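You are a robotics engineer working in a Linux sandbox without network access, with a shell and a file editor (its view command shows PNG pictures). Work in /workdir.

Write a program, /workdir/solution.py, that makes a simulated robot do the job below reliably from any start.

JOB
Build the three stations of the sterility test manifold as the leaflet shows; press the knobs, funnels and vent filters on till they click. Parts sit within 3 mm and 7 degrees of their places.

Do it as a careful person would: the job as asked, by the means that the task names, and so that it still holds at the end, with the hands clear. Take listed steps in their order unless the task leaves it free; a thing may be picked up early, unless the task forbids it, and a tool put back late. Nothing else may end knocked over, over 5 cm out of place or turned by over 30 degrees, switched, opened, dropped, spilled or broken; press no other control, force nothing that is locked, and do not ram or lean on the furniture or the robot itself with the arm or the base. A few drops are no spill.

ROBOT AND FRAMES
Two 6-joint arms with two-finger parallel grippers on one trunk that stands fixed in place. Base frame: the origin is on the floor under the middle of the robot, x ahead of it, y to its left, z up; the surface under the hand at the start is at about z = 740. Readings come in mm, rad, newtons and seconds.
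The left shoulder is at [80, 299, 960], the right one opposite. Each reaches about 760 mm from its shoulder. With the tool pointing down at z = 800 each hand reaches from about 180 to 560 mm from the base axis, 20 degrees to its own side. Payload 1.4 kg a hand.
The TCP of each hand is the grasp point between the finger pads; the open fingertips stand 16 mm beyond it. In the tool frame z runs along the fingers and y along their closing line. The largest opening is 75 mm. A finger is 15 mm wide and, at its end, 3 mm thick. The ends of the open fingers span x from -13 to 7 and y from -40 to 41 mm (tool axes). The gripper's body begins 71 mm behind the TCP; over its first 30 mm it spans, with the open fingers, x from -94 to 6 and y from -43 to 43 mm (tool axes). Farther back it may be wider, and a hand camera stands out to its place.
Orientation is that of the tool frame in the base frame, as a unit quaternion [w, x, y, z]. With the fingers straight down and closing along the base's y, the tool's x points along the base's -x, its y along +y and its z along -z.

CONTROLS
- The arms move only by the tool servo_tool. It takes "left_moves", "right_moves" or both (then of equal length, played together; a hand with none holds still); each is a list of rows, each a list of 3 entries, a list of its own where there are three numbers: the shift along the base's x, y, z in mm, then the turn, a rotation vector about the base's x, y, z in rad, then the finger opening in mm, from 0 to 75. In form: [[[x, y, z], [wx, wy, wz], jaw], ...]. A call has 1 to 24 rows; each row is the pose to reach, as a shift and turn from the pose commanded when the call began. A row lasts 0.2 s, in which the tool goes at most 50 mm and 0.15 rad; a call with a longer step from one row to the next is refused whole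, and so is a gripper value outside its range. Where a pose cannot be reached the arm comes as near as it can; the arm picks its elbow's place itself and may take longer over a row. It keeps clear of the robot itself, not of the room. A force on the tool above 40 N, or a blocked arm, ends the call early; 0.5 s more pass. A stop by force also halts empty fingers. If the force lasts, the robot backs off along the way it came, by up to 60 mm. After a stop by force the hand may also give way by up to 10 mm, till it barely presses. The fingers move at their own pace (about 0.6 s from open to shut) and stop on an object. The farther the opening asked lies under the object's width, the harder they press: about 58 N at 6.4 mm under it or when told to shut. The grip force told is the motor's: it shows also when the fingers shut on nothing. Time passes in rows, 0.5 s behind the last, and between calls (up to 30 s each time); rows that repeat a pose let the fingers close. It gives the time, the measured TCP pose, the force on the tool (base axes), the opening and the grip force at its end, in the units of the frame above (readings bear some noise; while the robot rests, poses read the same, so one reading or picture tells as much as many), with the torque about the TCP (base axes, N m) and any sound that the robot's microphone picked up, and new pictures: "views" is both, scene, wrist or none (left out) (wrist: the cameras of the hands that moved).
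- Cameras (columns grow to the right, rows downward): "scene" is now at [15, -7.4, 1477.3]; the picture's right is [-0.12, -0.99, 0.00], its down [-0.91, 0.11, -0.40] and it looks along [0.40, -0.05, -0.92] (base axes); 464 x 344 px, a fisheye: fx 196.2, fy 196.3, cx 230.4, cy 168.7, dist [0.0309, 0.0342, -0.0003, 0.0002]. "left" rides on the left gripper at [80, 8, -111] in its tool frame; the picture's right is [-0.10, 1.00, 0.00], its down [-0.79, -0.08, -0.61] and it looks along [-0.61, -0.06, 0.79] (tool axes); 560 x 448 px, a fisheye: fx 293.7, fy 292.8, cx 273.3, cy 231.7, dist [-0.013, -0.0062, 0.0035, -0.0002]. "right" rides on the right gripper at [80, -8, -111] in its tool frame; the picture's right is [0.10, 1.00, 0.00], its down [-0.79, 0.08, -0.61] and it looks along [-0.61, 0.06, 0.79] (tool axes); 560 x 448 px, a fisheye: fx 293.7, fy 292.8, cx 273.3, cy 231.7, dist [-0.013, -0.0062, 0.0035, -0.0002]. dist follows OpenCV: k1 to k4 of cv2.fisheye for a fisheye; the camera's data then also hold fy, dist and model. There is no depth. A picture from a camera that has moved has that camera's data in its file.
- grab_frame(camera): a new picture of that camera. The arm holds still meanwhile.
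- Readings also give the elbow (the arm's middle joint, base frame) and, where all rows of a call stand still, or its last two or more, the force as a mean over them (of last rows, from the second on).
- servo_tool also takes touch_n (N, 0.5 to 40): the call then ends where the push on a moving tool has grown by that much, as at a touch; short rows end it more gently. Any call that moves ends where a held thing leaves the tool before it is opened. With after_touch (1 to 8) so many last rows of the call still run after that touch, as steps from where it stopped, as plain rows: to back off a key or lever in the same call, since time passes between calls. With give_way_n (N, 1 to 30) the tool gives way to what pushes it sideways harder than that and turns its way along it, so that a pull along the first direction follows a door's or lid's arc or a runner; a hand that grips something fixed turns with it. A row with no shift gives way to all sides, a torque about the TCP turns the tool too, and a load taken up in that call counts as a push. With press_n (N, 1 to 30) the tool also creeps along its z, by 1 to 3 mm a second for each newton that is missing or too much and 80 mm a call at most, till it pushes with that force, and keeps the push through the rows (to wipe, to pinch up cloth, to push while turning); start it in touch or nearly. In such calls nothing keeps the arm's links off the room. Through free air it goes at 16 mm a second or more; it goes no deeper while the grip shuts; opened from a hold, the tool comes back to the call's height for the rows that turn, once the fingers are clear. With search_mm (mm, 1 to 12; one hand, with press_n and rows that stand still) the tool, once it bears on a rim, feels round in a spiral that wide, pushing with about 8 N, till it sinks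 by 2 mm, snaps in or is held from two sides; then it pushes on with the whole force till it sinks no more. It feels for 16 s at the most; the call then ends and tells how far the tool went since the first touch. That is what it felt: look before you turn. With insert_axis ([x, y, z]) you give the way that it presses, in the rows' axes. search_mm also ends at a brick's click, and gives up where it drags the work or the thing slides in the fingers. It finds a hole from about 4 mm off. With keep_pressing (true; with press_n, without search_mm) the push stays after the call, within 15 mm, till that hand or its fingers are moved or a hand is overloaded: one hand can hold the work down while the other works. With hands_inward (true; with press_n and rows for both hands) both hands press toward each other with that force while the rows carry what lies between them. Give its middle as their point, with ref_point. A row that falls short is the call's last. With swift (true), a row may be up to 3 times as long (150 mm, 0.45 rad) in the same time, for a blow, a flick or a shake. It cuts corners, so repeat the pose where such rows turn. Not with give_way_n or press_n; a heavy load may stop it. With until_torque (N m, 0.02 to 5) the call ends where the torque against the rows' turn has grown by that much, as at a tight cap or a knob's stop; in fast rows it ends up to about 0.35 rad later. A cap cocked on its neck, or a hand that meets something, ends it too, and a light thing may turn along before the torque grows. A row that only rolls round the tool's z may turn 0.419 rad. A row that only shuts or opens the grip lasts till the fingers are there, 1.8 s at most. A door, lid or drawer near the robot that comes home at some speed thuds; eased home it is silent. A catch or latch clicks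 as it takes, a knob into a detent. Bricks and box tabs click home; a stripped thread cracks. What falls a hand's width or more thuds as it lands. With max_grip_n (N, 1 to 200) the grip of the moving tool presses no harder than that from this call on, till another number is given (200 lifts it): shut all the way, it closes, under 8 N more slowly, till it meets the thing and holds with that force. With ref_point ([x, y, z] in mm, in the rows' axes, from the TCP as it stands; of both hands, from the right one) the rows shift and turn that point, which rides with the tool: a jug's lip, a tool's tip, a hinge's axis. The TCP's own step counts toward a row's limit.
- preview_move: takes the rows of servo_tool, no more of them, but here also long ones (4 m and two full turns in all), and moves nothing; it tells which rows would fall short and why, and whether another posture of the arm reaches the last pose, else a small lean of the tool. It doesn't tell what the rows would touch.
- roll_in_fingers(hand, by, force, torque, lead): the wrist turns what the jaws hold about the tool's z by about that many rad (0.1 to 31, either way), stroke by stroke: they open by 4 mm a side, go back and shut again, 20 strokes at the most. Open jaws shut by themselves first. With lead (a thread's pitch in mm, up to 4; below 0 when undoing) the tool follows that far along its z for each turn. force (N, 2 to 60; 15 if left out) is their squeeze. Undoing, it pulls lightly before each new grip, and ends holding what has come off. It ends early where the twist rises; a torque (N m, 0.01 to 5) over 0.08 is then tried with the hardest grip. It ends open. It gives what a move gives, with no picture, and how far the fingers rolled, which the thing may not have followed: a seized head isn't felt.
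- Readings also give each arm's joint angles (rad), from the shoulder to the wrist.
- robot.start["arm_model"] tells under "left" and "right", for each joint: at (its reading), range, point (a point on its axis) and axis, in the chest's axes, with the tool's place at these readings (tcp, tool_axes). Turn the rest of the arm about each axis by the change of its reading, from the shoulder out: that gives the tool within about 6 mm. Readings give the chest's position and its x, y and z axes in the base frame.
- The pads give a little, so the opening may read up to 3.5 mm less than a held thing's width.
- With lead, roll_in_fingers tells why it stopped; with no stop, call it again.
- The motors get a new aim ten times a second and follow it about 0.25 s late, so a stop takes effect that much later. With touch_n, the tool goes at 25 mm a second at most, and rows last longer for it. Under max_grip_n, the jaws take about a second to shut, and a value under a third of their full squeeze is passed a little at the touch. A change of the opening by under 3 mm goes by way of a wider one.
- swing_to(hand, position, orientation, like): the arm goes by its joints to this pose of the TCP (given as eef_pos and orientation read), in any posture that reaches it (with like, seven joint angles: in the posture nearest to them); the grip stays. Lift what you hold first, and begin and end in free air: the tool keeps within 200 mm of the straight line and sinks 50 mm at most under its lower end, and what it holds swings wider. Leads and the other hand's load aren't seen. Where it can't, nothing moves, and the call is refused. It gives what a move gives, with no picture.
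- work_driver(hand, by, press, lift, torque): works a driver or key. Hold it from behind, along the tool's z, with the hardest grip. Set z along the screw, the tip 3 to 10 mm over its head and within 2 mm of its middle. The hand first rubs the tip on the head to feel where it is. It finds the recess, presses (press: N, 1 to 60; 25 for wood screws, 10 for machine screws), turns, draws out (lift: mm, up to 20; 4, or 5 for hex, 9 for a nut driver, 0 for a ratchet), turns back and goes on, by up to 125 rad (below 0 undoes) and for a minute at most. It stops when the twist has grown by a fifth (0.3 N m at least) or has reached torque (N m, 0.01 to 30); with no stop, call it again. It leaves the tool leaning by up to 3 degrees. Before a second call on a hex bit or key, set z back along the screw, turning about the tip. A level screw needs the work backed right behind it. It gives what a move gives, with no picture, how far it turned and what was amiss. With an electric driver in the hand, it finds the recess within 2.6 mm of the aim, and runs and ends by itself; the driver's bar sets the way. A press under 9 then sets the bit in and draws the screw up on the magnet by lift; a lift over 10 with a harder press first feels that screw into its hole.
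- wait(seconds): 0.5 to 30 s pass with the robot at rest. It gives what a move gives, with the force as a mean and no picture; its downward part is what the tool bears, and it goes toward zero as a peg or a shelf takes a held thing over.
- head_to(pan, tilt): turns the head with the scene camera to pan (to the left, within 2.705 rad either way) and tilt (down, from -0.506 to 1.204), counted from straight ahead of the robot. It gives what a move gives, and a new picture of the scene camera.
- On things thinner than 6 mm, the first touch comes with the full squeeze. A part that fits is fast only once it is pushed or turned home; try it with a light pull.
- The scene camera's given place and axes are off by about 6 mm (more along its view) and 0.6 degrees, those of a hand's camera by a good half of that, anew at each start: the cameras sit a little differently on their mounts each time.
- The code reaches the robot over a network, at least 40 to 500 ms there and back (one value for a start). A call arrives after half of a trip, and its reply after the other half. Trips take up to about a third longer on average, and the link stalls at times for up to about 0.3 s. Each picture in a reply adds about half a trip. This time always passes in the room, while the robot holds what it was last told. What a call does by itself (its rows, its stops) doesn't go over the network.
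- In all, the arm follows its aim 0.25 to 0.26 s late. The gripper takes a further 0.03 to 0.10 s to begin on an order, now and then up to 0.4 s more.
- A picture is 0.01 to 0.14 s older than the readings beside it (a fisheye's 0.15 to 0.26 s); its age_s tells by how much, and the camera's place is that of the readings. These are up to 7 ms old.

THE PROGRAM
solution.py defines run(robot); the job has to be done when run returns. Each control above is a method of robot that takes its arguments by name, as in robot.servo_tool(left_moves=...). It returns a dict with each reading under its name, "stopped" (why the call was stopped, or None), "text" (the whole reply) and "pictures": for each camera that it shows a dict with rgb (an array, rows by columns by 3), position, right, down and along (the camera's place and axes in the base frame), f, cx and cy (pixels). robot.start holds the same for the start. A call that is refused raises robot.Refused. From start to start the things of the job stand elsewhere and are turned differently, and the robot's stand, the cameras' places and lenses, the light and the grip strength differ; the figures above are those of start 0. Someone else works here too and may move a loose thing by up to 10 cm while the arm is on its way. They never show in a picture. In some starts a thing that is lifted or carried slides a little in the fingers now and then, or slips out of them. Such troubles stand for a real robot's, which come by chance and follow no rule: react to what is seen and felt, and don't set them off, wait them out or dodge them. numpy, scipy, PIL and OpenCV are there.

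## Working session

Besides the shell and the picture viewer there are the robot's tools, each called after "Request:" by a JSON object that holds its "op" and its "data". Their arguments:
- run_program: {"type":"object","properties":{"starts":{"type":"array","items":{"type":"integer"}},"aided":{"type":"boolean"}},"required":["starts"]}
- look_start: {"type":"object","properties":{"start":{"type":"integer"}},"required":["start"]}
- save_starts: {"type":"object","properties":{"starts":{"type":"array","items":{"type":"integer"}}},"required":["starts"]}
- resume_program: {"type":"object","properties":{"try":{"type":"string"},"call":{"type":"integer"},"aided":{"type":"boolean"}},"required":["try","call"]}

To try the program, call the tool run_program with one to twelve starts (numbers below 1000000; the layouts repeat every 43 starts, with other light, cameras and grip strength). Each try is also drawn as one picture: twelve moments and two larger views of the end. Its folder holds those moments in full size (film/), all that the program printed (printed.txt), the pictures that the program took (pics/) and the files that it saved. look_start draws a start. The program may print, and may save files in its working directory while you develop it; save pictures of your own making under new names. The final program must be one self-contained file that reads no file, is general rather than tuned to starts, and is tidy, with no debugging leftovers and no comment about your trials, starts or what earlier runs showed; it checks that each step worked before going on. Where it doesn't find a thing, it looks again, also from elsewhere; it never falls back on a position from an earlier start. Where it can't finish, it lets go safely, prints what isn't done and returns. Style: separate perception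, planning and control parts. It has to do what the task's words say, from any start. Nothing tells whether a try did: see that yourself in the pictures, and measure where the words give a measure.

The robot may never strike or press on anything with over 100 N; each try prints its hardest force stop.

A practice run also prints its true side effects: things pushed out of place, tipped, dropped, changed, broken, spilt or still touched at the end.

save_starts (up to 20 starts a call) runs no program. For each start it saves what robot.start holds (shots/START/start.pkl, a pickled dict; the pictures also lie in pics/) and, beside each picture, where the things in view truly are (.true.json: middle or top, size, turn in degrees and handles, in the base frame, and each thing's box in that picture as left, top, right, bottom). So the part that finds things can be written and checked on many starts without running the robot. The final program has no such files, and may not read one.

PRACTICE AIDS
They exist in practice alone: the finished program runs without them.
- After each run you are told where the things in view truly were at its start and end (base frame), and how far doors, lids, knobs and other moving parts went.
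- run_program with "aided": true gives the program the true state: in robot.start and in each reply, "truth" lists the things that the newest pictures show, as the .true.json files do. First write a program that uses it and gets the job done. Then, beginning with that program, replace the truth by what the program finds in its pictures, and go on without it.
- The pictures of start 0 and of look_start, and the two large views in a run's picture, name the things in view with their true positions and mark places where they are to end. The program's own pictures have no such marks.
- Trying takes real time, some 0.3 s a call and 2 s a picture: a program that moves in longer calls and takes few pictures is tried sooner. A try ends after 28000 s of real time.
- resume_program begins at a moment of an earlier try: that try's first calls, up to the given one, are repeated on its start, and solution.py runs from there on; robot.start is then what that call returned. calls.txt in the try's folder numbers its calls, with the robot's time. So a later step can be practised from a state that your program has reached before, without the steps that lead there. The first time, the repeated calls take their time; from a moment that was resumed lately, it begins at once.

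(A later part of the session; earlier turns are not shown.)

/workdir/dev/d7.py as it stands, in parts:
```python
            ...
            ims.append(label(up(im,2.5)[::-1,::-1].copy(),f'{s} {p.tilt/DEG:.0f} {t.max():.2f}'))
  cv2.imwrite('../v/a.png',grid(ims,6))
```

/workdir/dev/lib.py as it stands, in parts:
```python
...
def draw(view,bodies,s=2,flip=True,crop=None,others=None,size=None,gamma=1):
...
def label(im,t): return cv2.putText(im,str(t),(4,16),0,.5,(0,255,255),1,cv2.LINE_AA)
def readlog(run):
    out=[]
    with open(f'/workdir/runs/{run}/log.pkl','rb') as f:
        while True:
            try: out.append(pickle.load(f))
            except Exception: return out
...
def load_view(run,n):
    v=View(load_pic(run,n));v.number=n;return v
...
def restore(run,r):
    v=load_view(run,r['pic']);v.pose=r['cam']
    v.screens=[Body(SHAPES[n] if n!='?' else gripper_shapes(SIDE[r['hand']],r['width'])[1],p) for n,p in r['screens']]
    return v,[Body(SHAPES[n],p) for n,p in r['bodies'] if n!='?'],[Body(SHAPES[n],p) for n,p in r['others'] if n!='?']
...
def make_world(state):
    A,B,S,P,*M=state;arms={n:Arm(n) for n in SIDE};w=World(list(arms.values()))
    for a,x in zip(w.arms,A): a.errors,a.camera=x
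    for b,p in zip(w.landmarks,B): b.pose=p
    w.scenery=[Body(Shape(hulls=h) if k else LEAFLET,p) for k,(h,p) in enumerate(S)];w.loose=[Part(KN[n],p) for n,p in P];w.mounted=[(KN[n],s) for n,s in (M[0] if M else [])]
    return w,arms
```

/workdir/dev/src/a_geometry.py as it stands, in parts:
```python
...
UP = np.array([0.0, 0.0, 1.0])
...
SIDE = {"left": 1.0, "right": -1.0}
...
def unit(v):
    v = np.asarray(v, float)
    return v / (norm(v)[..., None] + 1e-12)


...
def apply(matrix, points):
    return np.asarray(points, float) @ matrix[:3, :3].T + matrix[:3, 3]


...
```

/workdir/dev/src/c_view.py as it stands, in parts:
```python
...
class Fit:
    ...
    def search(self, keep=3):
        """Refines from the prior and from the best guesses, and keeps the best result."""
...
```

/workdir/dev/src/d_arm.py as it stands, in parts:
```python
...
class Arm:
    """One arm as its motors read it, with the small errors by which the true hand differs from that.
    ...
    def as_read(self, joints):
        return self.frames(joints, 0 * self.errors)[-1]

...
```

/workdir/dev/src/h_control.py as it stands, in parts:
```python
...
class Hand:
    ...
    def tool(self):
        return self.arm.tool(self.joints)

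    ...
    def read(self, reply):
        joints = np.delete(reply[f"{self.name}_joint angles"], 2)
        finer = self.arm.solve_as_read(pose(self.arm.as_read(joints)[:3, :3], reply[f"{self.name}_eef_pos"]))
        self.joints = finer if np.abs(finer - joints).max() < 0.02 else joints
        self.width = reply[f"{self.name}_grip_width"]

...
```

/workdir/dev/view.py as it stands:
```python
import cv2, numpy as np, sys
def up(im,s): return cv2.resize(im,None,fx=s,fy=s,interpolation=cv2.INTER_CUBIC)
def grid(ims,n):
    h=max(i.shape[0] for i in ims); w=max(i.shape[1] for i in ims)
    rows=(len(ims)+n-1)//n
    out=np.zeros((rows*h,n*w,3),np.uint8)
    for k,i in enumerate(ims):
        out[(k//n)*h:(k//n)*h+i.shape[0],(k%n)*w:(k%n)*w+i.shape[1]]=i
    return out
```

Request:
{"op": "run_program", "data": {"starts": [0,4,12,16]}}

```text
start 0: the program ran to its end; ended at 184 s after 148 calls; force stops 0; side effects: none; picture: runs/012_start0/film.png
truly, at the start (base frame, mm): filter manifold middle [462.0, 12.0, 766.0], turned 81.0 degrees; filter base middle [289.0, 250.0, 764.0], turned 24.0 degrees; membrane disc middle [330.0, 122.0, 747.0], turned -177.0 degrees; funnel lid middle [256.0, -85.0, 752.0], turned 94.0 degrees; filter base middle [250.0, 398.0, 758.0], turned -163.0 degrees; membrane disc middle [551.0, 263.0, 750.0], turned -40.0 degrees; funnel lid middle [588.0, -279.0, 752.0], turned 76.0 degrees; filter base middle [527.0, 191.0, 765.0], turned -84.0 degrees; membrane disc middle [587.0, 337.0, 747.0], turned 16.0 degrees; funnel lid middle [328.0, -232.0, 758.0], turned -134.0 degrees; valve knob middle [355.0, 337.0, 761.0], turned -54.0 degrees; filter funnel middle [402.0, -413.0, 778.0], turned 78.0 degrees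; vent filter middle [271.0, -402.0, 752.0], turned -69.0 degrees; valve knob middle [334.0, -56.0, 755.0], turned -35.0 degrees; filter funnel middle [472.0, -321.0, 780.0], turned 95.0 degrees; vent filter middle [245.0, 7.0, 752.0], turned -57.0 degrees
truly, at the end (base frame, mm): filter manifold middle [462.0, 12.0, 766.0], turned 81.0 degrees; filter base middle [289.0, 250.0, 764.0], turned 24.0 degrees; membrane disc middle [330.0, 122.0, 747.0], turned -177.0 degrees; funnel lid middle [256.0, -85.0, 752.0], turned 94.0 degrees; filter base middle [250.0, 398.0, 758.0], turned -163.0 degrees; membrane disc middle [551.0, 263.0, 750.0], turned -40.0 degrees; funnel lid middle [588.0, -279.0, 752.0], turned 76.0 degrees; filter base middle [527.0, 191.0, 765.0], turned -84.0 degrees; membrane disc middle [587.0, 337.0, 747.0], turned 16.0 degrees; funnel lid middle [328.0, -232.0, 758.0], turned -134.0 degrees; valve knob middle [355.0, 337.0, 761.0], turned -54.0 degrees; filter funnel middle [402.0, -413.0, 778.0], turned 78.0 degrees; vent filter middle [271.0, -402.0, 752.0], turned -69.0 degrees; valve knob middle [334.0, -56.0, 755.0], turned -35.0 degrees; filter funnel middle [472.0, -321.0, 780.0], turned 95.0 degrees; vent filter middle [245.0, 7.0, 752.0], turned -57.0 degrees

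start 4: the program ran to its end; ended at 175 s after 148 calls; force stops 0; side effects: none; picture: runs/012_start4/film.png
truly, at the start (base frame, mm): filter manifold middle [401.0, -41.0, 766.0], turned -94.0 degrees; filter base middle [503.0, 449.0, 758.0], turned -80.0 degrees; membrane disc middle [335.0, 199.0, 753.0], turned -92.0 degrees; funnel lid middle [369.0, -526.0, 752.0], turned -152.0 degrees; filter base middle [515.0, 274.0, 764.0], turned -73.0 degrees; membrane disc middle [430.0, 399.0, 747.0], turned -160.0 degrees; funnel lid middle [275.0, -111.0, 752.0], turned -168.0 degrees; filter base middle [256.0, 141.0, 758.0], turned -88.0 degrees; membrane disc middle [241.0, 265.0, 747.0], turned 162.0 degrees; funnel lid middle [530.0, -311.0, 758.0], turned -90.0 degrees; valve knob middle [620.0, 204.0, 752.0], turned 86.0 degrees; filter funnel middle [244.0, -230.0, 774.0], turned 64.0 degrees; vent filter middle [388.0, -282.0, 758.0], turned -114.0 degrees; valve knob middle [286.0, 9.0, 755.0], turned -11.0 degrees; filter funnel middle [263.0, -317.0, 777.0], turned 163.0 degrees; vent filter middle [387.0, -200.0, 751.0], turned 100.0 degrees
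truly, at the end (base frame, mm): filter manifold middle [401.0, -41.0, 766.0], turned -94.0 degrees; filter base middle [503.0, 449.0, 758.0], turned -80.0 degrees; membrane disc middle [335.0, 199.0, 753.0], turned -92.0 degrees; funnel lid middle [369.0, -526.0, 752.0], turned -152.0 degrees; filter base middle [515.0, 274.0, 764.0], turned -73.0 degrees; membrane disc middle [430.0, 399.0, 747.0], turned -160.0 degrees; funnel lid middle [275.0, -111.0, 752.0], turned -168.0 degrees; filter base middle [256.0, 141.0, 758.0], turned -88.0 degrees; membrane disc middle [241.0, 265.0, 747.0], turned 162.0 degrees; funnel lid middle [530.0, -311.0, 758.0], turned -90.0 degrees; valve knob middle [620.0, 204.0, 752.0], turned 86.0 degrees; filter funnel middle [244.0, -230.0, 774.0], turned 64.0 degrees; vent filter middle [388.0, -282.0, 758.0], turned -114.0 degrees; valve knob middle [286.0, 9.0, 755.0], turned -11.0 degrees; filter funnel middle [263.0, -317.0, 777.0], turned 163.0 degrees; vent filter middle [387.0, -200.0, 751.0], turned 100.0 degrees

start 12: the program ran to its end; ended at 177 s after 148 calls; force stops 0; side effects: none; picture: runs/012_start12/film.png
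truly, at the start (base frame, mm): filter manifold middle [480.0, 0.0, 766.0], turned -90.0 degrees; filter base middle [425.0, 483.0, 758.0], turned 5.0 degrees; membrane disc middle [347.0, 393.0, 753.0], turned 47.0 degrees; funnel lid middle [604.0, -329.0, 756.0], turned 179.0 degrees; filter base middle [454.0, 181.0, 764.0], turned 71.0 degrees; membrane disc middle [613.0, 356.0, 747.0], turned -58.0 degrees; funnel lid middle [336.0, -275.0, 758.0], turned -131.0 degrees; filter base middle [583.0, 218.0, 764.0], turned 115.0 degrees; membrane disc middle [674.0, 435.0, 747.0], turned 8.0 degrees; funnel lid middle [505.0, -488.0, 752.0], turned 110.0 degrees; valve knob middle [276.0, 199.0, 755.0], turned 81.0 degrees; filter funnel middle [590.0, -43.0, 774.0], turned 83.0 degrees; vent filter middle [314.0, 88.0, 752.0], turned 81.0 degrees; valve knob middle [439.0, 269.0, 761.0], turned 169.0 degrees; filter funnel middle [630.0, -470.0, 774.0], turned 28.0 degrees; vent filter middle [335.0, -44.0, 752.0], turned -72.0 degrees
truly, at the end (base frame, mm): filter manifold middle [480.0, 0.0, 766.0], turned -90.0 degrees; filter base middle [425.0, 483.0, 758.0], turned 5.0 degrees; membrane disc middle [347.0, 393.0, 753.0], turned 47.0 degrees; funnel lid middle [604.0, -329.0, 756.0], turned 179.0 degrees; filter base middle [454.0, 181.0, 764.0], turned 71.0 degrees; membrane disc middle [613.0, 356.0, 747.0], turned -58.0 degrees; funnel lid middle [336.0, -275.0, 758.0], turned -131.0 degrees; filter base middle [583.0, 218.0, 764.0], turned 115.0 degrees; membrane disc middle [674.0, 435.0, 747.0], turned 8.0 degrees; funnel lid middle [505.0, -488.0, 752.0], turned 110.0 degrees; valve knob middle [276.0, 199.0, 755.0], turned 81.0 degrees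; filter funnel middle [590.0, -43.0, 774.0], turned 83.0 degrees; vent filter middle [314.0, 88.0, 752.0], turned 81.0 degrees; valve knob middle [439.0, 269.0, 761.0], turned 169.0 degrees; filter funnel middle [630.0, -470.0, 774.0], turned 28.0 degrees; vent filter middle [335.0, -44.0, 752.0], turned -72.0 degrees

start 16: the program ran to its end; ended at 182 s after 148 calls; force stops 0; side effects: none; picture: runs/012_start16/film.png
truly, at the start (base frame, mm): filter manifold middle [406.0, -50.0, 766.0], turned -13.0 degrees; filter base middle [357.0, 357.0, 764.0], turned -162.0 degrees; membrane disc middle [478.0, 456.0, 747.0], turned 150.0 degrees; funnel lid middle [324.0, -407.0, 756.0], turned -49.0 degrees; filter base middle [363.0, 251.0, 764.0], turned -163.0 degrees; membrane disc middle [358.0, 441.0, 747.0], turned -62.0 degrees; funnel lid middle [420.0, -502.0, 752.0], turned 36.0 degrees; filter base middle [613.0, 229.0, 757.0], turned -18.0 degrees; membrane disc middle [650.0, 390.0, 747.0], turned -81.0 degrees; funnel lid middle [319.0, -288.0, 756.0], turned -63.0 degrees; valve knob middle [375.0, 78.0, 752.0], turned -180.0 degrees; filter funnel middle [545.0, -195.0, 780.0], turned -90.0 degrees; vent filter middle [395.0, -341.0, 758.0], turned 11.0 degrees; valve knob middle [283.0, 183.0, 755.0], turned 7.0 degrees; filter funnel middle [631.0, -348.0, 774.0], turned -36.0 degrees; vent filter middle [369.0, -203.0, 757.0], turned 8.0 degrees
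truly, at the end (base frame, mm): filter manifold middle [406.0, -50.0, 766.0], turned -13.0 degrees; filter base middle [357.0, 357.0, 764.0], turned -162.0 degrees; membrane disc middle [478.0, 456.0, 747.0], turned 150.0 degrees; funnel lid middle [324.0, -407.0, 756.0], turned -49.0 degrees; filter base middle [363.0, 251.0, 764.0], turned -163.0 degrees; membrane disc middle [358.0, 441.0, 747.0], turned -62.0 degrees; funnel lid middle [420.0, -502.0, 752.0], turned 36.0 degrees; filter base middle [613.0, 229.0, 757.0], turned -18.0 degrees; membrane disc middle [650.0, 390.0, 747.0], turned -81.0 degrees; funnel lid middle [319.0, -288.0, 756.0], turned -63.0 degrees; valve knob middle [375.0, 78.0, 752.0], turned -180.0 degrees; filter funnel middle [545.0, -195.0, 780.0], turned -90.0 degrees; vent filter middle [395.0, -341.0, 758.0], turned 11.0 degrees; valve knob middle [283.0, 183.0, 755.0], turned 7.0 degrees; filter funnel middle [631.0, -348.0, 774.0], turned -36.0 degrees; vent filter middle [369.0, -203.0, 757.0], turned 8.0 degrees
```

```bash
cd /workdir/dev && python3 -c "import matplotlib; print(matplotlib.__version__)"; cat > c6.py <<'E'
exec(open('lib.py').read())
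def plot(series,title,lim,W=620,H=200):
    im=np.full((H,W,3),255,np.uint8);cols=[(0,0,255),(0,160,0),(255,0,0),(0,160,200),(200,0,200),(0,0,0)]
    for g in np.linspace(-lim,lim,5): cv2.line(im,(0,int(H/2-g/lim*H/2)),(W,int(H/2-g/lim*H/2)),(220,220,220),1)
    for k in (22,44,66,82,92,102): cv2.line(im,(int((k-.5)/len(series)*W),0),(int((k-.5)/len(series)*W),H),(160,160,160),1)
    for y,c in zip(np.array(series).T,cols): cv2.polylines(im,[np.c_[np.arange(len(y))/len(y)*W,H/2-y/lim*H/2].astype(np.int32)],False,c,1,cv2.LINE_AA)
    return cv2.putText(im,title,(4,14),0,.45,(0,0,0),1,cv2.LINE_AA)
ims=[];a=Arm('right')
for s in (0,4,12,16):
    E=[r for r in readlog(f'012_start{s}') if r[0]=='exp'];p=lambda j:a.as_read(j)[:3,3]
    rr=unit((p(E[0][3])-a.links[0])*[1,1,0]);M=np.array([rr,np.cross(a.side*UP,rr),UP])
    ims+=[plot([1e3*(r[2]-r[3]) for r in E],f'{s} joints off +-24 (r g b y m k)',24),plot([M@(p(r[2])-p(r[3])) for r in E],'rad tan z +-8',8)]
    for mode in ('plain','dither','dither2'):
        X=np.array([M@(p(r[3])-p(r[2])) for r in E if r[1]==mode]);Y=np.array([M@r[4][:3] for r in E if r[1]==mode]);print(s,mode,'enc',X.mean(0),X.std(0),'play',Y.std(0),'true',(X+Y).std(0))
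cv2.imwrite('../v/a.png',grid(ims,2))
E
rm -f ../v/a.png; python3 c6.py
```

```text
0 plain enc [-0.73 -0.07 -3.04] [1.01 1.01 2.5 ] play [0.12 0.66 0.22] true [0.91 1.65 2.68]
0 dither enc [-0.43 -0.09 -0.32] [0.58 0.41 1.41] play [0.18 0.37 0.18] true [0.59 0.48 1.38]
0 dither2 enc [-0.32  0.33  0.22] [0.36 0.43 1.4 ] play [0.12 0.51 0.33] true [0.39 0.49 1.61]
4 plain enc [-0.13 -0.46 -2.41] [0.84 0.84 2.14] play [0.14 0.88 0.26] true [0.84 1.63 2.33]
4 dither enc [-0.42 -0.56 -0.04] [0.51 0.77 1.21] play [0.13 0.63 0.15] true [0.5  0.9  1.13]
4 dither2 enc [-0.31 -0.6   0.3 ] [0.62 0.66 1.2 ] play [0.08 0.47 0.18] true [0.64 0.63 1.22]
12 plain enc [-0.9  -0.9  -1.68] [1.52 0.87 3.4 ] play [0.81 1.03 0.74] true [2.24 1.79 3.92]
12 dither enc [-0.07  0.59 -0.56] [0.59 0.72 1.41] play [0.26 0.58 0.13] true [0.78 1.04 1.5 ]
12 dither2 enc [-0.47 -0.05  0.04] [0.54 1.21 1.63] play [0.35 0.52 0.2 ] true [0.66 1.32 1.67]
16 plain enc [-0.2  -0.72 -2.45] [0.61 1.1  2.2 ] play [0.16 0.78 0.16] true [0.66 1.68 2.26]
16 dither enc [-0.29 -0.42  0.67] [0.52 0.44 0.74] play [0.14 0.49 0.21] true [0.49 0.23 0.74]
16 dither2 enc [-0.73  0.28  0.13] [0.69 0.3  1.25] play [0.13 0.46 0.13] true [0.71 0.64 1.28]Traceback (most recent call last):
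  File "<string>", line 1, in <module>
    import matplotlib; print(matplotlib.__version__)
    ^^^^^^^^^^^^^^^^^
ModuleNotFoundError: No module named 'matplotlib'
```

View /workdir/v/a.png

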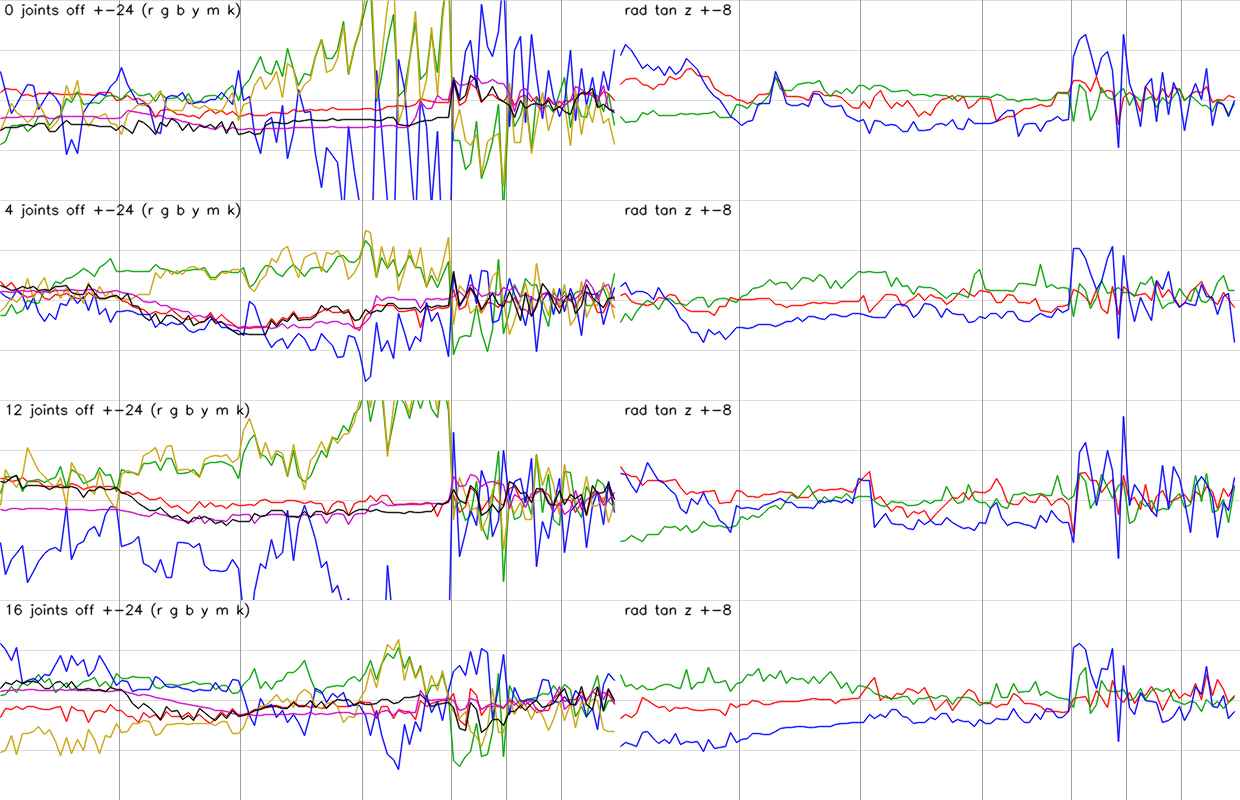

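```bash
cd /workdir/dev && cat > st.py <<'E'
import re,sys,glob,numpy as np
np.set_printoptions(precision=2,suppress=True,linewidth=200)
vec=lambda l:np.array(re.findall(r'\[([^\]s]*)\]',l)[0].split(),float)
P=[];E=[];T=[]
for f in sorted(sum([glob.glob(f'/workdir/runs/{a}*/dbg.txt') for a in sys.argv[1:]],[])):
    for l in open(f):
        if '===== fetch' in l: kind=l.split('fetch ')[1].split()[:2][-1 if 'vent' not in l else 0]
        if 'take miss' in l: T.append(vec(l))
        if 'stage1' in l: s1=vec(l)
        if 'stage2' in l: s2=vec(l);P.append(np.r_[s1,s2])
        if 'entered' in l: e=vec(l);E.append((kind,s2,e,float(re.search(r'of ([\d.]+)',l)[1])-e[2],f[-16:-8],l.split(']')[0]))
P=np.array(P);T=np.array(T);print('take',T.mean(0),T.std(0),T[:,2].min(),T[:,2].max());print(len(P),'mean',P.mean(0),'sd',P.std(0))
for k in range(3): c=np.polyfit(P[:,k],P[:,3+k],1);print(c,np.std(P[:,3+k]-np.polyval(c,P[:,k])))
for kind in dict.fromkeys(e[0] for e in E):
    X=[e for e in E if e[0]==kind];print(kind,len(X),'in',sum(e[3]>2.2 for e in X),'lat',np.mean([e[2][:2] for e in X],0),np.std([e[2][:2] for e in X],0))
    if kind!='disc':
      for e in X:
        if e[3]<=2.2: print('   ',e[4:],e[1],e[2])
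E
python3 st.py 011; grep -A14 "===== deliver" ../runs/011_start16/dbg.txt | tail -42 | grep -v register| cut -c1-150 | sed 's/  */ /g'
```

```text
take [-0.32  0.09  0.28] [1.1  0.77 2.81] -5.19 13.09
121 mean [-1.08  1.23 -0.72 -0.15  0.48  0.7 ] sd [0.93 1.49 1.6  1.17 1.25 2.43]
[-0.13 -0.29] 1.1610722304746448
[-0.28  0.82] 1.181135172691875
[-0.37  0.44] 2.3541178875879836
knob 24 in 12 lat [ 0.94 -0.02] [1.76 0.44]
    ('1_start0', '[45 117s') [-0.55 -0.3  -2.96] [ 0.96 -0.79 14.24]
    ('_start12', '[281 746s') [ 0.28 -1.61  0.2 ] [ 3.45  0.6  14.99]
    ('_start12', '[292 758s') [-1.18  1.44 -1.23] [ 3.07 -0.87 14.91]
    ('_start12', '[319 785s') [-0.54  0.54 -2.12] [ 2.88 -0.13 14.79]
    ('_start12', '[330 796s') [-1.77 -0.15 -0.93] [ 2.56 -0.74 14.8 ]
    ('_start12', '[348 814s') [-1.02  0.64 -2.22] [ 2.29 -0.32 15.11]
    ('_start12', '[361 828s') [-1.81 -0.2   0.54] [ 2.72 -0.3  14.91]
    ('_start12', '[372 839s') [ 1.39 -0.29  1.77] [ 4.    0.68 15.42]
    ('_start12', '[383 851s') [-0.42  0.65  1.24] [ 3.73  0.23 15.03]
    ('_start12', '[394 862s') [-1.52 -0.99 -0.32] [ 3.06  0.13 14.85]
    ('_start16', '[46 121s') [-0.4  -0.54  1.89] [-1.01  0.06 13.04]
    ('_start16', '[205 425s') [-1.18  0.13 -0.37] [-1.25 -0.3  12.81]
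base 13 in 13 lat [ 0.45 -0.17] [0.53 0.48]
disc 35 in 8 lat [ 0.88 -0.18] [1.21 0.9 ]
funnel 6 in 6 lat [-0.11 -0.03] [0.27 0.57]
lid 5 in 4 lat [ 0.76 -0.19] [0.68 0.25]
    ('1_start0', '[395 644s') [-0.13 -0.54  2.5 ] [ 0.3  -0.23  4.94]
vent 3 in 2 lat [ 0.8  -0.37] [0.14 0.53]
    ('1_start0', '[476 777s') [-1.1  -0.49  1.93] [0.89 0.02 7.49]
[350 648s] held pic 350 score 0.62 n 151 in tool [ 0.3 0.04 -0.37 -0.1 0.1 0.05]
[350 648s] refit filter base pic 350 score 0.61 like 1.00 n 197 tilt 0.3 [491.5 -53.14 771.72] [ 0.14 -0.53 -0.28 -0.34 -0.05 -0. ]
[350 648s] stage1 off [-1.95 -1.19 -0.29] tilt 0.7
[352 650s] held pic 352 score 0.60 n 150 in tool [ 0.14 0.08 -0.1 -0.08 0.17 0.04]
[352 650s] refit filter base pic 352 score 0.61 like 1.00 n 193 tilt 0.4 [491.56 -53.19 771.65] [ 0.32 -0.52 -0.35 -0.33 -0.17 0. ]
[352 650s] stage2 off [1.67 0.03 6. ] tilt 0.4
[353 653s] entered [3.77 0.99 5.66] of 4.0 force [ 0.8 -1. -3.6]
[354 654s] NUDGED [2.9 1.35 4.79]
--
[384 685s] ===== deliver 3.0 85.0 [491.44 -52.33 804.5 ] [0.71 0.92 1.13 0.56 1.59 0.06] slant 28
[386 687s] held pic 386 score 0.67 n 151 in tool [-0.15 -0.02 0.19 -0.05 -0.01 0.01]
[386 687s] refit filter base pic 386 score 0.64 like 1.00 n 251 tilt 0.3 [491.86 -52.73 771.49] [ 0.24 -0.58 -0.51 -0.25 0.16 -0. ]
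[388 689s] held pic 388 score 0.65 n 151 in tool [ 0.14 0. -0.18 0.07 0.01 -0.03]
[388 689s] refit filter base pic 388 score 0.63 like 1.00 n 200 tilt 0.3 [491.83 -53.39 771.51] [ 0.56 -0.76 -0.49 -0.28 -0.18 -0. ]
[388 689s] stage1 off [-1.17 3.04 -0.32] tilt 0.4
[390 691s] held pic 390 score 0.68 n 151 in tool [ 0.34 -0.04 -0.36 0.13 0.29 -0.06]
[390 691s] refit filter base pic 390 score 0.60 like 1.00 n 174 tilt 0.3 [491.73 -53.56 771.52] [ 0.63 -0.76 -0.48 -0.19 -0.25 0. ]
[390 691s] stage2 off [-0.27 -0.09 -0.92] tilt 1.2
[391 694s] entered [ 1.74 -0.9 4.62] of 4.0 force [ 0.7 -0.9 -2.8]
[392 695s] NUDGED [ 1.33 -1.31 3.82]
--
[426 730s] ===== deliver 3.0 85.0 [491.86 -51.97 804.5 ] [0.71 0.92 1.13 0.56 1.59 0.06] slant 28
[428 731s] held pic 428 score 0.66 n 150 in tool [-0.19 0.03 0.23 -0.11 -0.18 0.02]
[428 731s] refit filter base pic 428 score 0.63 like 1.00 n 251 tilt 0.4 [492.39 -52.27 771.53] [ 0.41 -0.43 -0.47 -0.38 0.1 -0. ]
[430 734s] held pic 430 score 0.66 n 151 in tool [ 0.22 -0.02 -0.29 0.12 0.02 -0.05]
[430 734s] refit filter base pic 430 score 0.62 like 1.00 n 202 tilt 0.3 [492.29 -52.88 771.48] [ 0.67 -0.6 -0.52 -0.33 -0.12 0. ]
[430 734s] stage1 off [-0.73 2.53 0.89] tilt 0.4
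[432 736s] held pic 432 score 0.68 n 151 in tool [ 0.34 -0. -0.37 0.13 0.27 -0.06]
[432 736s] refit filter base pic 432 score 0.60 like 1.00 n 175 tilt 0.3 [492.13 -53.12 771.57] [ 0.78 -0.58 -0.43 -0.24 -0.23 0. ]
[432 736s] stage2 off [-1.4 0.34 0.42] tilt 1.0
[433 738s] entered [2.8 0.41 5.44] of 4.0 force [ 1. -1.2 -3.4]
[434 739s] NUDGED [2.59 0.64 4.75]
```

```bash
cd /workdir/dev && for s in 12 16; do grep -e "=====" -e SETBACK -e "found valve" -e CHECK -e "take miss" -e replan ../runs/011_start$s/dbg.txt | cut -c1-170 | sed 's/  */ /g' | sed '/fetch filter base/,$d'; done;  grep -B12 -A3 SETBACK ../runs/011_start0/dbg.txt | cut -c1-170 | sed 's/  */ /g'
```

```text
[30 66s] found valve knob ['[441. 269. 768.] t1 s0.67 e10.9', '[302. 252. 763.] t1 s0.66 e8.3', '[277. 200. 750.] t178 s0.64 e6.6']
[30 66s] ===== fetch valve knob 0.8 left [441.28 268.51 745.97] [0.08 0.57 1.93 0.37 1.59 0.06]
[33 100s] replan valve knob 1.0 left [440.28 268.44 746.08] [0.09 0.6 1.87 0.44 1.61 0.06]
[37 104s] take miss [-0.23 0.12 -1.08]
[39 107s] ===== deliver 0.8 -85.0 [432.93 85.32 770.5 ] [0.53 0.69 1.61 0.58 1.61 0.08] slant 16
[52 123s] CHECK valve knob home True clicked True
[52 123s] ===== fetch valve knob 0.9 left [301.67 252.48 740.52] [ 0.23 0.22 2.5 0.19 1.55 -0.22]
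[54 126s] replan valve knob 1.0 left [302.37 252.18 739.55] [ 0.22 0.24 2.5 0.19 1.54 -0.22]
[58 131s] take miss [-1.25 0.83 -1.52]
[60 133s] ===== deliver 0.8 0.0 [432.11 -0.22 770.5 ] [0.68 0.87 1.27 0.75 1.59 0.03] slant 15
[73 151s] CHECK valve knob home True clicked True
[73 151s] ===== fetch valve knob 19.0 right [278.07 199.42 772.04] [ 1.16 0.83 1.76 -0.27 1.5 0.01]
[77 166s] replan valve knob 19.0 right [277.12 198.41 772.11] [ 1.18 0.83 1.74 -0.24 1.59 0.07]
[81 172s] take miss [-1.64 0.3 -0.62]
[83 175s] ===== deliver 16.4 None [ 322.76 -479.46 752.05] [-1.06 0.82 2.07 0.44 0.78 1.33] slant 45
[92 200s] ===== fetch valve knob 7.6 right [ 322.76 -479.46 752.05] [-0.16 1.08 1.5 1.07 2.15 -0.64]
[95 212s] found valve knob []
[95 212s] SETBACK things have moved round the valve knob
[124 277s] found valve knob ['[ 288. -459. 750.] t177 s0.67 e6.1']
[124 277s] ===== fetch valve knob 18.3 right [ 287. -458.63 772.48] [-0.26 0.99 1.68 1.04 2.04 -0.56]
[126 308s] found valve knob []
[126 308s] SETBACK things have moved round the valve knob
[155 372s] found valve knob ['[ 289. -458. 750.] t178 s0.66 e6.0']
[155 372s] ===== fetch valve knob 19.1 right [ 288.14 -457.63 772.11] [-0.29 1.03 1.61 1.11 2. -0.51]
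[157 403s] found valve knob []
[157 403s] SETBACK things have moved round the valve knob
[186 468s] found valve knob ['[ 290. -457. 750.] t178 s0.67 e6.1']
[186 468s] ===== fetch valve knob 19.3 right [ 288.92 -457.04 772.52] [-0.32 1.07 1.53 1.19 1.96 -0.45]
[188 498s] found valve knob []
[188 498s] SETBACK things have moved round the valve knob
[217 562s] found valve knob ['[ 290. -457. 749.] t178 s0.66 e6.0']
[217 562s] ===== fetch valve knob 20.6 right [ 289.4 -457.11 771.93] [-0.31 1.05 1.56 1.15 1.98 -0.48]
[219 592s] found valve knob []
[219 592s] SETBACK things have moved round the valve knob
[248 656s] found valve knob ['[ 290. -457. 749.] t178 s0.67 e6.1']
[248 656s] ===== fetch valve knob 20.8 right [ 289.37 -456.96 771.74] [-0.41 0.29 2.84 -0.64 2.06 0.67]
[250 686s] replan valve knob 20.7 right [ 288.48 -458.9 770.88] [-0.4 0.3 2.82 -0.61 2.1 0.66]
[254 692s] take miss [-0.07 -0.47 -0.34]
[256 695s] ===== deliver 16.9 None [ 322.76 -479.46 752.05] [-1.07 0.82 2.04 0.5 0.8 1.32] slant 45
[264 712s] ===== fetch valve knob 8.3 right [ 322.76 -479.46 752.05] [-0.18 1.08 1.51 1.07 2.16 -0.65]
[267 724s] replan valve knob 9.7 right [ 325.66 -479.04 756.5 ] [-0.19 1.03 1.54 1.04 2.12 -0.69]
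[271 730s] take miss [0.86 0.44 7.74]
[273 733s] ===== deliver 5.0 85.0 [435.51 -81.78 770.5 ] [ 0.47 0.39 2.46 -0.63 1.39 -0.09] slant 52
[312 777s] SETBACK the valve knob does not go home
[312 777s] ===== deliver 4.8 85.0 [435.37 -83.15 770.5 ] [ 0.47 0.4 2.45 -0.62 1.39 -0.1 ] slant 51
[354 820s] SETBACK the valve knob does not go home
[354 820s] ===== deliver 4.8 85.0 [435.41 -83.45 770.5 ] [ 0.46 0.4 2.45 -0.62 1.38 -0.1 ] slant 51
[400 868s] SETBACK the valve knob does not go home
[400 868s] ===== deliver 9.0 None [295. 15. 740.] [ 0.73 0.47 2.5 -0.61 0.96 -0.51] slant 52
[407 881s] ===== fetch valve knob 2.1 left [295. 15. 740.] [ 0.91 0.43 2.26 -0.06 1.6 0.04]
[411 894s] replan valve knob 2.2 left [295.68 22.99 738.19] [ 0.89 0.43 2.25 -0.02 1.59 0.03]
[415 898s] take miss [-1.03 -0.58 -1.06]
[417 901s] ===== deliver 1.2 85.0 [435.5 -82.23 770.5 ] [ 0.8 0.87 1.32 0.45 1.55 -0.05] slant 30
[444 930s] CHECK valve knob home True clicked True
[30 68s] found valve knob ['[415. 120. 762.] t2 s0.63 e8.7', '[282. 187. 762.] t1 s0.64 e8.1', '[374. 89. 751.] t92 s0.54 e6.0']
[30 68s] ===== fetch valve knob 0.8 left [415.33 119.42 739.94] [0.51 0.61 1.89 0.32 1.65 0.27]
[33 103s] replan valve knob 1.0 left [414.02 118.83 739.75] [0.5 0.64 1.82 0.41 1.63 0.27]
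[37 108s] take miss [ 0.02 -0.78 0.17]
[39 111s] ===== deliver 0.7 -85.0 [311.69 -72.89 770.5 ] [ 1. 0.74 1.5 0.59 1.55 -0.05] slant 15
[55 131s] CHECK valve knob home True clicked True
[55 131s] ===== fetch valve knob 1.1 right [281.87 186.64 739.51] [ 1.13 1.05 1.07 0.68 1.55 -0.09]
[60 145s] replan valve knob 1.3 right [280.43 186.52 739.96] [ 1.13 1.02 1.13 0.63 1.53 -0.09]
[64 150s] take miss [-0.38 -0.04 -0.83]
[66 153s] ===== deliver 1.0 0.0 [394.18 -91.93 770.5 ] [ 0.54 0.47 2. 0.29 1.55 -0.06] slant 23
[117 220s] SETBACK the valve knob does not go home
[117 220s] ===== deliver 1.1 85.0 [ 477.4 -110.48 770.5 ] [0.42 0.66 1.7 0.37 1.6 0.03] slant 25
[129 234s] CHECK valve knob home True clicked True
[129 234s] ===== fetch valve knob 11.3 left [373.29 66.4 752.39] [0.23 0.74 2.11 0.22 0.91 1.83]
[132 246s] found valve knob []
[132 246s] SETBACK things have moved round the valve knob
[161 313s] found valve knob ['[375. 91. 751.] t91 s0.54 e5.8']
[161 313s] ===== fetch valve knob 13.5 left [374.86 68.05 751.51] [ 0.75 0.68 1.83 0.51 1.64 -0.84]
[165 350s] replan valve knob 13.5 left [374.99 68.2 752.53] [ 0.74 0.67 1.84 0.49 1.63 -0.84]
[169 356s] take miss [-2.04 1.15 -0.79]
[171 359s] ===== deliver 13.6 None [426.25 430.51 752.05] [-0.28 0.76 1.69 0.74 1.58 -1.34] slant 4
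[178 373s] ===== fetch valve knob 7.1 left [426.25 430.51 752.05] [-0.8 0.99 1.65 0.74 0.85 1.18]
[181 384s] found valve knob ['[412. 449. 755.] t92 s0.48 e2.9']
[181 384s] replan valve knob 7.5 left [423.29 429.83 755.73] [-0.82 1. 1.66 0.75 0.81 1.15]
[185 390s] take miss [ 0.7 0.36 13.09]
[188 394s] SETBACK the valve knob was not gripped
[188 394s] ===== fetch valve knob 7.8 left [423.18 430.4 754.92] [-0.82 0.98 1.68 0.72 0.82 1.16]
[190 397s] found valve knob ['[413. 449. 752.] t90 s0.47 e2.9']
[190 397s] replan valve knob 7.9 left [424.04 429.46 751.81] [-0.8 1. 1.63 0.79 0.86 1.16]
[194 402s] take miss [-0.27 0.1 10.1 ]
[196 406s] ===== deliver 2.8 0.0 [396.34 -90.44 770.5 ] [ 0.91 0.62 1.91 -0.21 1.62 0.06] slant 45
[214 436s] CHECK valve knob home True clicked True
[447 725s] register manifold pic 447 score 0.59 n 1153 surprise 0.5 [-0.02 0.27 0.15 0.09 -0.02 0.06]
[447 725s] refit funnel lid pic 447 score 0.53 like 1.00 n 242 tilt 0.3 [439.77 -66.32 861.77] [-0.02 0.04 0.07 -0.09 0.34 -0. ]
[447 725s] refit vent filter pic 447 score 0.74 like 0.99 n 209 tilt 2.3 [440.75 -65.38 878. ] [ 0.89 0.92 -0.07 2.03 -1.64 -0.01]
[447 725s] CHECK vent filter home True clicked True
[447 725s] ===== fetch vent filter 3.2 right [ 336.38 -153.98 740.19] [ 0.51 0.35 2.42 -0.03 1.57 -0.16]
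[449 729s] register manifold pic 449 score 0.61 n 376 surprise 10.6 [ 0.9 3.35 -0.72 0.21 -0.04 0.31]
[449 729s] register right board pic 449 score 0.70 n 174 surprise 6.8 [-1.64 0.22 0.84 -0.29 -0.14 -0. ]
[449 729s] refit vent filter pic 449 score 0.71 like 0.95 n 211 tilt 1.0 [ 337.11 -153.08 739.87] [ 0.74 0.9 -0.32 3.16 1.02 0.05]
[449 729s] replan vent filter 8.7 right [ 337.11 -153.08 739.87] [ 0.68 0.71 1.85 0.74 1.75 -0.8 ]
[451 733s] register manifold pic 451 score 0.61 n 367 surprise 4.1 [ 2.43 0.73 -0.57 0.12 -0.13 0.13]
[451 733s] register right board pic 451 score 0.68 n 128 surprise 3.0 [-0.05 0.51 0.47 -0.13 -0.06 -0.12]
[451 733s] refit vent filter pic 451 score 0.74 like 1.00 n 193 tilt 6.4 [ 336.31 -151.65 738.53] [-0.8 1.42 -1.34 5.44 2.23 0.09]
[451 733s] SETBACK no vent filter can be taken as things stand
[451 733s] ===== fetch vent filter 4.2 left [ 336.31 -151.65 738.53] [ 1.03 1.02 1.17 0.54 1.39 -0.39]
[456 750s] register right board pic 456 score 0.66 n 286 surprise 1.6 [-0.18 -0.43 0.46 0.16 -0.24 0.04]
[456 750s] refit vent filter pic 456 score 0.72 like 0.95 n 210 tilt 0.8 [ 336.99 -152.66 740.57] [ 0.68 -1.01 2.04 -6.93 -1.53 0.03]
```

```bash
cd /workdir/dev && sed -n '/^\[66 /,/^\[117 /p' ../runs/011_start16/dbg.txt | grep -v -e register -e held | cut -c1-150 | sed 's/  */ /g'; cat > sh.py <<'E'
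exec(open('lib.py').read())
# usage: sh.py [c] run:pic ... ; draws all fits of those pictures
ims=[];crop='c' in sys.argv
for a in sys.argv[1:]:
    if ':' not in a: continue
    run,ns=a.split(':');L=readlog(run)
    for n in map(int,ns.split(',')):
        R=[r[1] for r in L if r[0]=='fit' and r[1]['pic']==n and r[1]['who']!='fit_camera']
        if not R: ims.append(label(load_view(run,n).rgb[::-1,::-1,::-1].copy(),n));continue
        v,B,O=restore(run,R[-1]);v.screens=v.screens[:1];allB=[b for r in R[::-1] for b in restore(run,r)[1]]
        if crop: ims+=[label(draw(v,allB,6,crop=1,size=300,gamma=.7),f'{n} {R[-1]["score"]:.2f}')]
        else: ims.append(label(draw(v,allB,2,size=560),n))
cv2.imwrite('../v/a.png',grid(ims,4 if crop else 3 if len(ims)>4 else 2))
E
python3 - <<'E'
exec(open('lib.py').read())
for run,ns in (('011_start12',(271,281,372,87,260)),('011_start16',(185,194,175))):
    L=readlog(run)
    for n in ns:
        w,arms=make_world([r for r in L if r[0]=='world' and r[1]>=n][0][2])
        c=[r for r in L if r[0]=='call' and r[1]==n][0];h='left' if 'left_moves' in c[3] else 'right'
        if c[2]!='servo_tool': continue
        j=np.delete(c[4][h+'_joint angles'],2);T=arms[h].tool(j)
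        print(run,n,h,T[:3,3],'up in tool',T[2,:3],'corners',apply(T,[(-94,y,-71) for y in (-43,43)]).ravel(),'cam',apply(T,(84,0,-116)))
E
rm -f ../v/a.png; python3 sh.py 011_start12:126,271,280 011_start16:72,184,132
```

```text
[66 153s] ===== deliver 1.0 0.0 [394.18 -91.93 770.5 ] [ 0.54 0.47 2. 0.29 1.55 -0.06] slant 23
[70 159s] stage1 off [-1.75 0.38 -1.81] tilt 0.4
[72 161s] stage2 off [0.49 0.29 0.97] tilt 0.3
[73 163s] entered [ 0.1 0.26 10.04] of 15.0 force [ 0.2 0.5 -0.8]
[74 165s] slid [0.32 0.31 0.96] force [ 1.1 0.9 -3.6]
[75 166s] pressed 8 [-0.69 0.63 -0.16] force [-0.1 -0.1 -7.2]
[76 168s] pressed 14 [-1.56 0.44 -1. ] force [ 0.1 -0.1 -13.6]
[77 169s] pressed 20 [-3.43 0.49 -2.16] force [ 0.1 0.1 -20. ]
[78 171s] pressed 26 [-7.82 0.79 -5.96] force [ -0.2 -0.1 -24.2]
[84 178s] stage1 off [-0.41 1.58 0.95] tilt 0.1
[86 180s] stage2 off [1.41 0.29 3.63] tilt 0.8
[87 182s] entered [-0.13 -0.51 9.87] of 15.0 force [ 0.4 0.3 -1.2]
[88 184s] slid [0.32 0.02 1.02] force [ 1.2 0.8 -3.7]
[89 185s] pressed 8 [-1.24 0.52 0.04] force [ 0.2 0. -8. ]
[90 187s] pressed 14 [-2.66 1. -0.8 ] force [ 0.1 0.1 -13.8]
[91 188s] pressed 20 [-5.34 0.61 -2.6 ] force [ 0.3 -0.2 -19.7]
[92 189s] pressed 26 [-8.88 1.13 -6.08] force [ -0.3 0. -24.4]
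[98 196s] stage1 off [-0.02 -0.35 -0.5 ] tilt 0.2
[100 198s] stage2 off [2.35 2.29 6.35] tilt 0.7
[105 204s] stage1 off [-0.59 1.19 -1.57] tilt 0.2
[107 205s] stage2 off [ 0.04 -0.14 0.69] tilt 0.2
[108 208s] entered [-0.54 0.55 9.32] of 15.0 force [ 0.2 0.3 -1. ]
[109 209s] slid [0.06 0.49 0.48] force [ 0.8 0.6 -2.7]
[110 211s] pressed 8 [-1.05 1.78 -0.14] force [-0. 0.2 -7.7]
[111 212s] pressed 14 [-1.96 0.57 -1.28] force [ 0.1 -0.3 -13.6]
[112 214s] pressed 20 [-4.55 0.7 -2.77] force [ 0.2 0.1 -20. ]
[113 215s] pressed 26 [-8.28 0.93 -5.97] force [ -0.2 -0.1 -24.7]
011_start12 271 right [ 349.34 -460.26  770.57] up in tool [ 0.66 -0.05 -0.75] corners [ 467.53 -418.98  763.2   412.84 -352.73  759.13] cam [ 356.09 -445.93  912.91]
011_start12 281 right [425.31 -89.56 815.05] up in tool [-0.78  0.01 -0.62] corners [ 454.85 -122.33  932.44  402.    -54.49  933.17] cam [ 312.49 -177.53  821.78]
011_start12 372 right [425.61 -90.02 815.06] up in tool [-0.79  0.   -0.61] corners [ 453.57 -122.77  932.84  398.69  -56.56  932.88] cam [ 315.39 -181.4   818.7 ]
011_start12 260 right [ 334.15 -469.67  770.46] up in tool [ 0.7  -0.06 -0.71] corners [ 216.64 -511.33  756.97  271.96 -576.98  751.92] cam [ 322.4  -490.43  911.68]
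011_start16 185 left [407.72 458.22 773.48] up in tool [ 0.74  0.01 -0.67] corners [385.93 579.7  751.27 311.8  536.12 752.14] cam [394.11 484.21 913.66]
011_start16 194 left [409.03 457.42 769.7 ] up in tool [ 0.71  0.03 -0.7 ] corners [389.78 580.05 751.94 314.56 538.42 754.22] cam [401.14 479.42 911.  ]
011_start16 175 left [414.72 452.95 761.53] up in tool [ 0.02 -0.07 -1.  ] corners [430.24 351.53 833.63 504.14 395.12 827.75] cam [380.01 527.6  878.73]Traceback (most recent call last):
  File "/workdir/dev/sh.py", line 9, in <module>
    if not R: ims.append(label(load_view(run,n).rgb[::-1,::-1,::-1].copy(),n));continue
                               ~~~~~~~~~^^^^^^^
  File "<string>", line 40, in load_view
  File "<string>", line 38, in load_pic
KeyError: 271
```

```bash
cd /workdir/dev && cat > c7.py <<'E'
exec(open('lib.py').read())
import re
A={n:Arm(n) for n in SIDE};D=[]
for run in sorted(sum([glob.glob(f'/workdir/runs/{a}*') for a in sys.argv[1:]],[])):
  run=os.path.basename(run);L=readlog(run);n=0
  txt=open(f'/workdir/runs/{run}/dbg.txt').read()
  ok={int(m) for m in re.findall(r'\[(\d+) \d+s\]\s+take miss',txt)}|{int(m)-1 for m in re.findall(r'\[(\d+) \d+s\]\s+stage2',txt)}
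  ok2={int(m[0]) for m in re.findall(r'\[(\d+) \d+s\]\s+entered \[.*? ([\d.]+) *\] of ([\d.]+)',txt) if float(m[2])-float(m[1])>3.5}
  for r,q in zip(L,L[1:]):
    if r[0]=='call': n=r[1]
    if r[0]=='move' and q[0]=='moved' and n in ok|ok2:
        _,h,j0,a0,aims,who=r;j1=q[1];a=A[h];p=lambda j:a.as_read(j)[:3,3]
        rr=unit((p(j1)-a.links[0])*[1,1,0]);M=np.array([rr,np.cross(a.side*UP,rr),UP])
        D.append((run[4:]+h[0],n in ok2,M@(p(a0)-p(j0)),M@(p(aims[-1])-p(j1)),M@(p(aims[-1])-p(a0))))
for key in dict.fromkeys(d[0] for d in D):
    X=np.array([np.r_[d[2],d[3]] for d in D if d[0]==key and not d[1]]);print(key,len(X),np.median(X,0),1.5*np.median(abs(X-np.median(X,0)),0))
for sec in (0,1):
  X=np.array([np.r_[d[2],d[3],d[4]] for d in D if d[1]==sec and d[3][2]>-8])
  for k in range(3):
    c=np.polyfit(X[:,k],X[:,3+k],1);print(sec,len(X),k,c,'res',np.std(X[:,3+k]-np.polyval(c,X[:,k])).round(2),'carry',np.std(X[:,3+k]-X[:,k]).round(2),'const',np.std(X[:,3+k]).round(2),X[:,3+k].mean().round(2))
E
python3 c7.py 011; rm -f ../v/a.png; python3 sh.py 011_start12:126,270,280 011_start16:72,184,132
```

```text
start0r 17 [ 0.1  -0.67 -2.17 -0.13 -0.64 -2.75] [0.98 1.23 1.83 0.81 1.   1.5 ]
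start0l 25 [-0.58 -0.88 -3.34 -0.63 -0.68 -3.55] [0.68 0.87 1.42 0.64 0.85 0.87]
start12l 37 [ 0.77 -0.35 -2.58  0.86 -0.54 -2.31] [1.05 1.44 1.93 1.39 1.02 1.3 ]
start12r 30 [-0.32 -1.45 -0.6   0.11 -1.95 -1.04] [1.15 0.72 1.62 0.74 1.03 1.03]
start16l 30 [-0.51 -0.65 -3.16 -0.38 -0.85 -3.53] [0.92 1.32 1.69 0.74 0.92 1.29]
start16r 6 [-0.41 -0.54 -1.52 -0.9  -0.45 -2.44] [1.06 0.49 3.64 0.65 0.46 0.25]
start4r 19 [-0.48 -1.04 -2.39 -0.24 -1.28 -2.33] [0.83 0.69 0.63 0.92 0.99 0.53]
start4l 15 [-0.41 -0.03 -1.93 -0.8  -0.64 -2.14] [0.98 1.12 0.88 0.93 1.26 1.26]
0 177 0 [ 0.65 -0.01] res 0.9 carry 0.98 const 1.14 -0.1
0 177 1 [ 0.68 -0.37] res 0.81 carry 0.89 const 1.13 -0.87
0 177 2 [ 0.33 -1.78] res 1.4 carry 2.22 const 1.63 -2.43
1 32 0 [ 0.61 -0.16] res 0.44 carry 0.57 const 0.71 -0.31
1 32 1 [ 0.84 -0.1 ] res 0.46 carry 0.48 const 0.77 -0.92
1 32 2 [ 1.   -0.32] res 0.68 carry 0.68 const 1.58 -2.72
```

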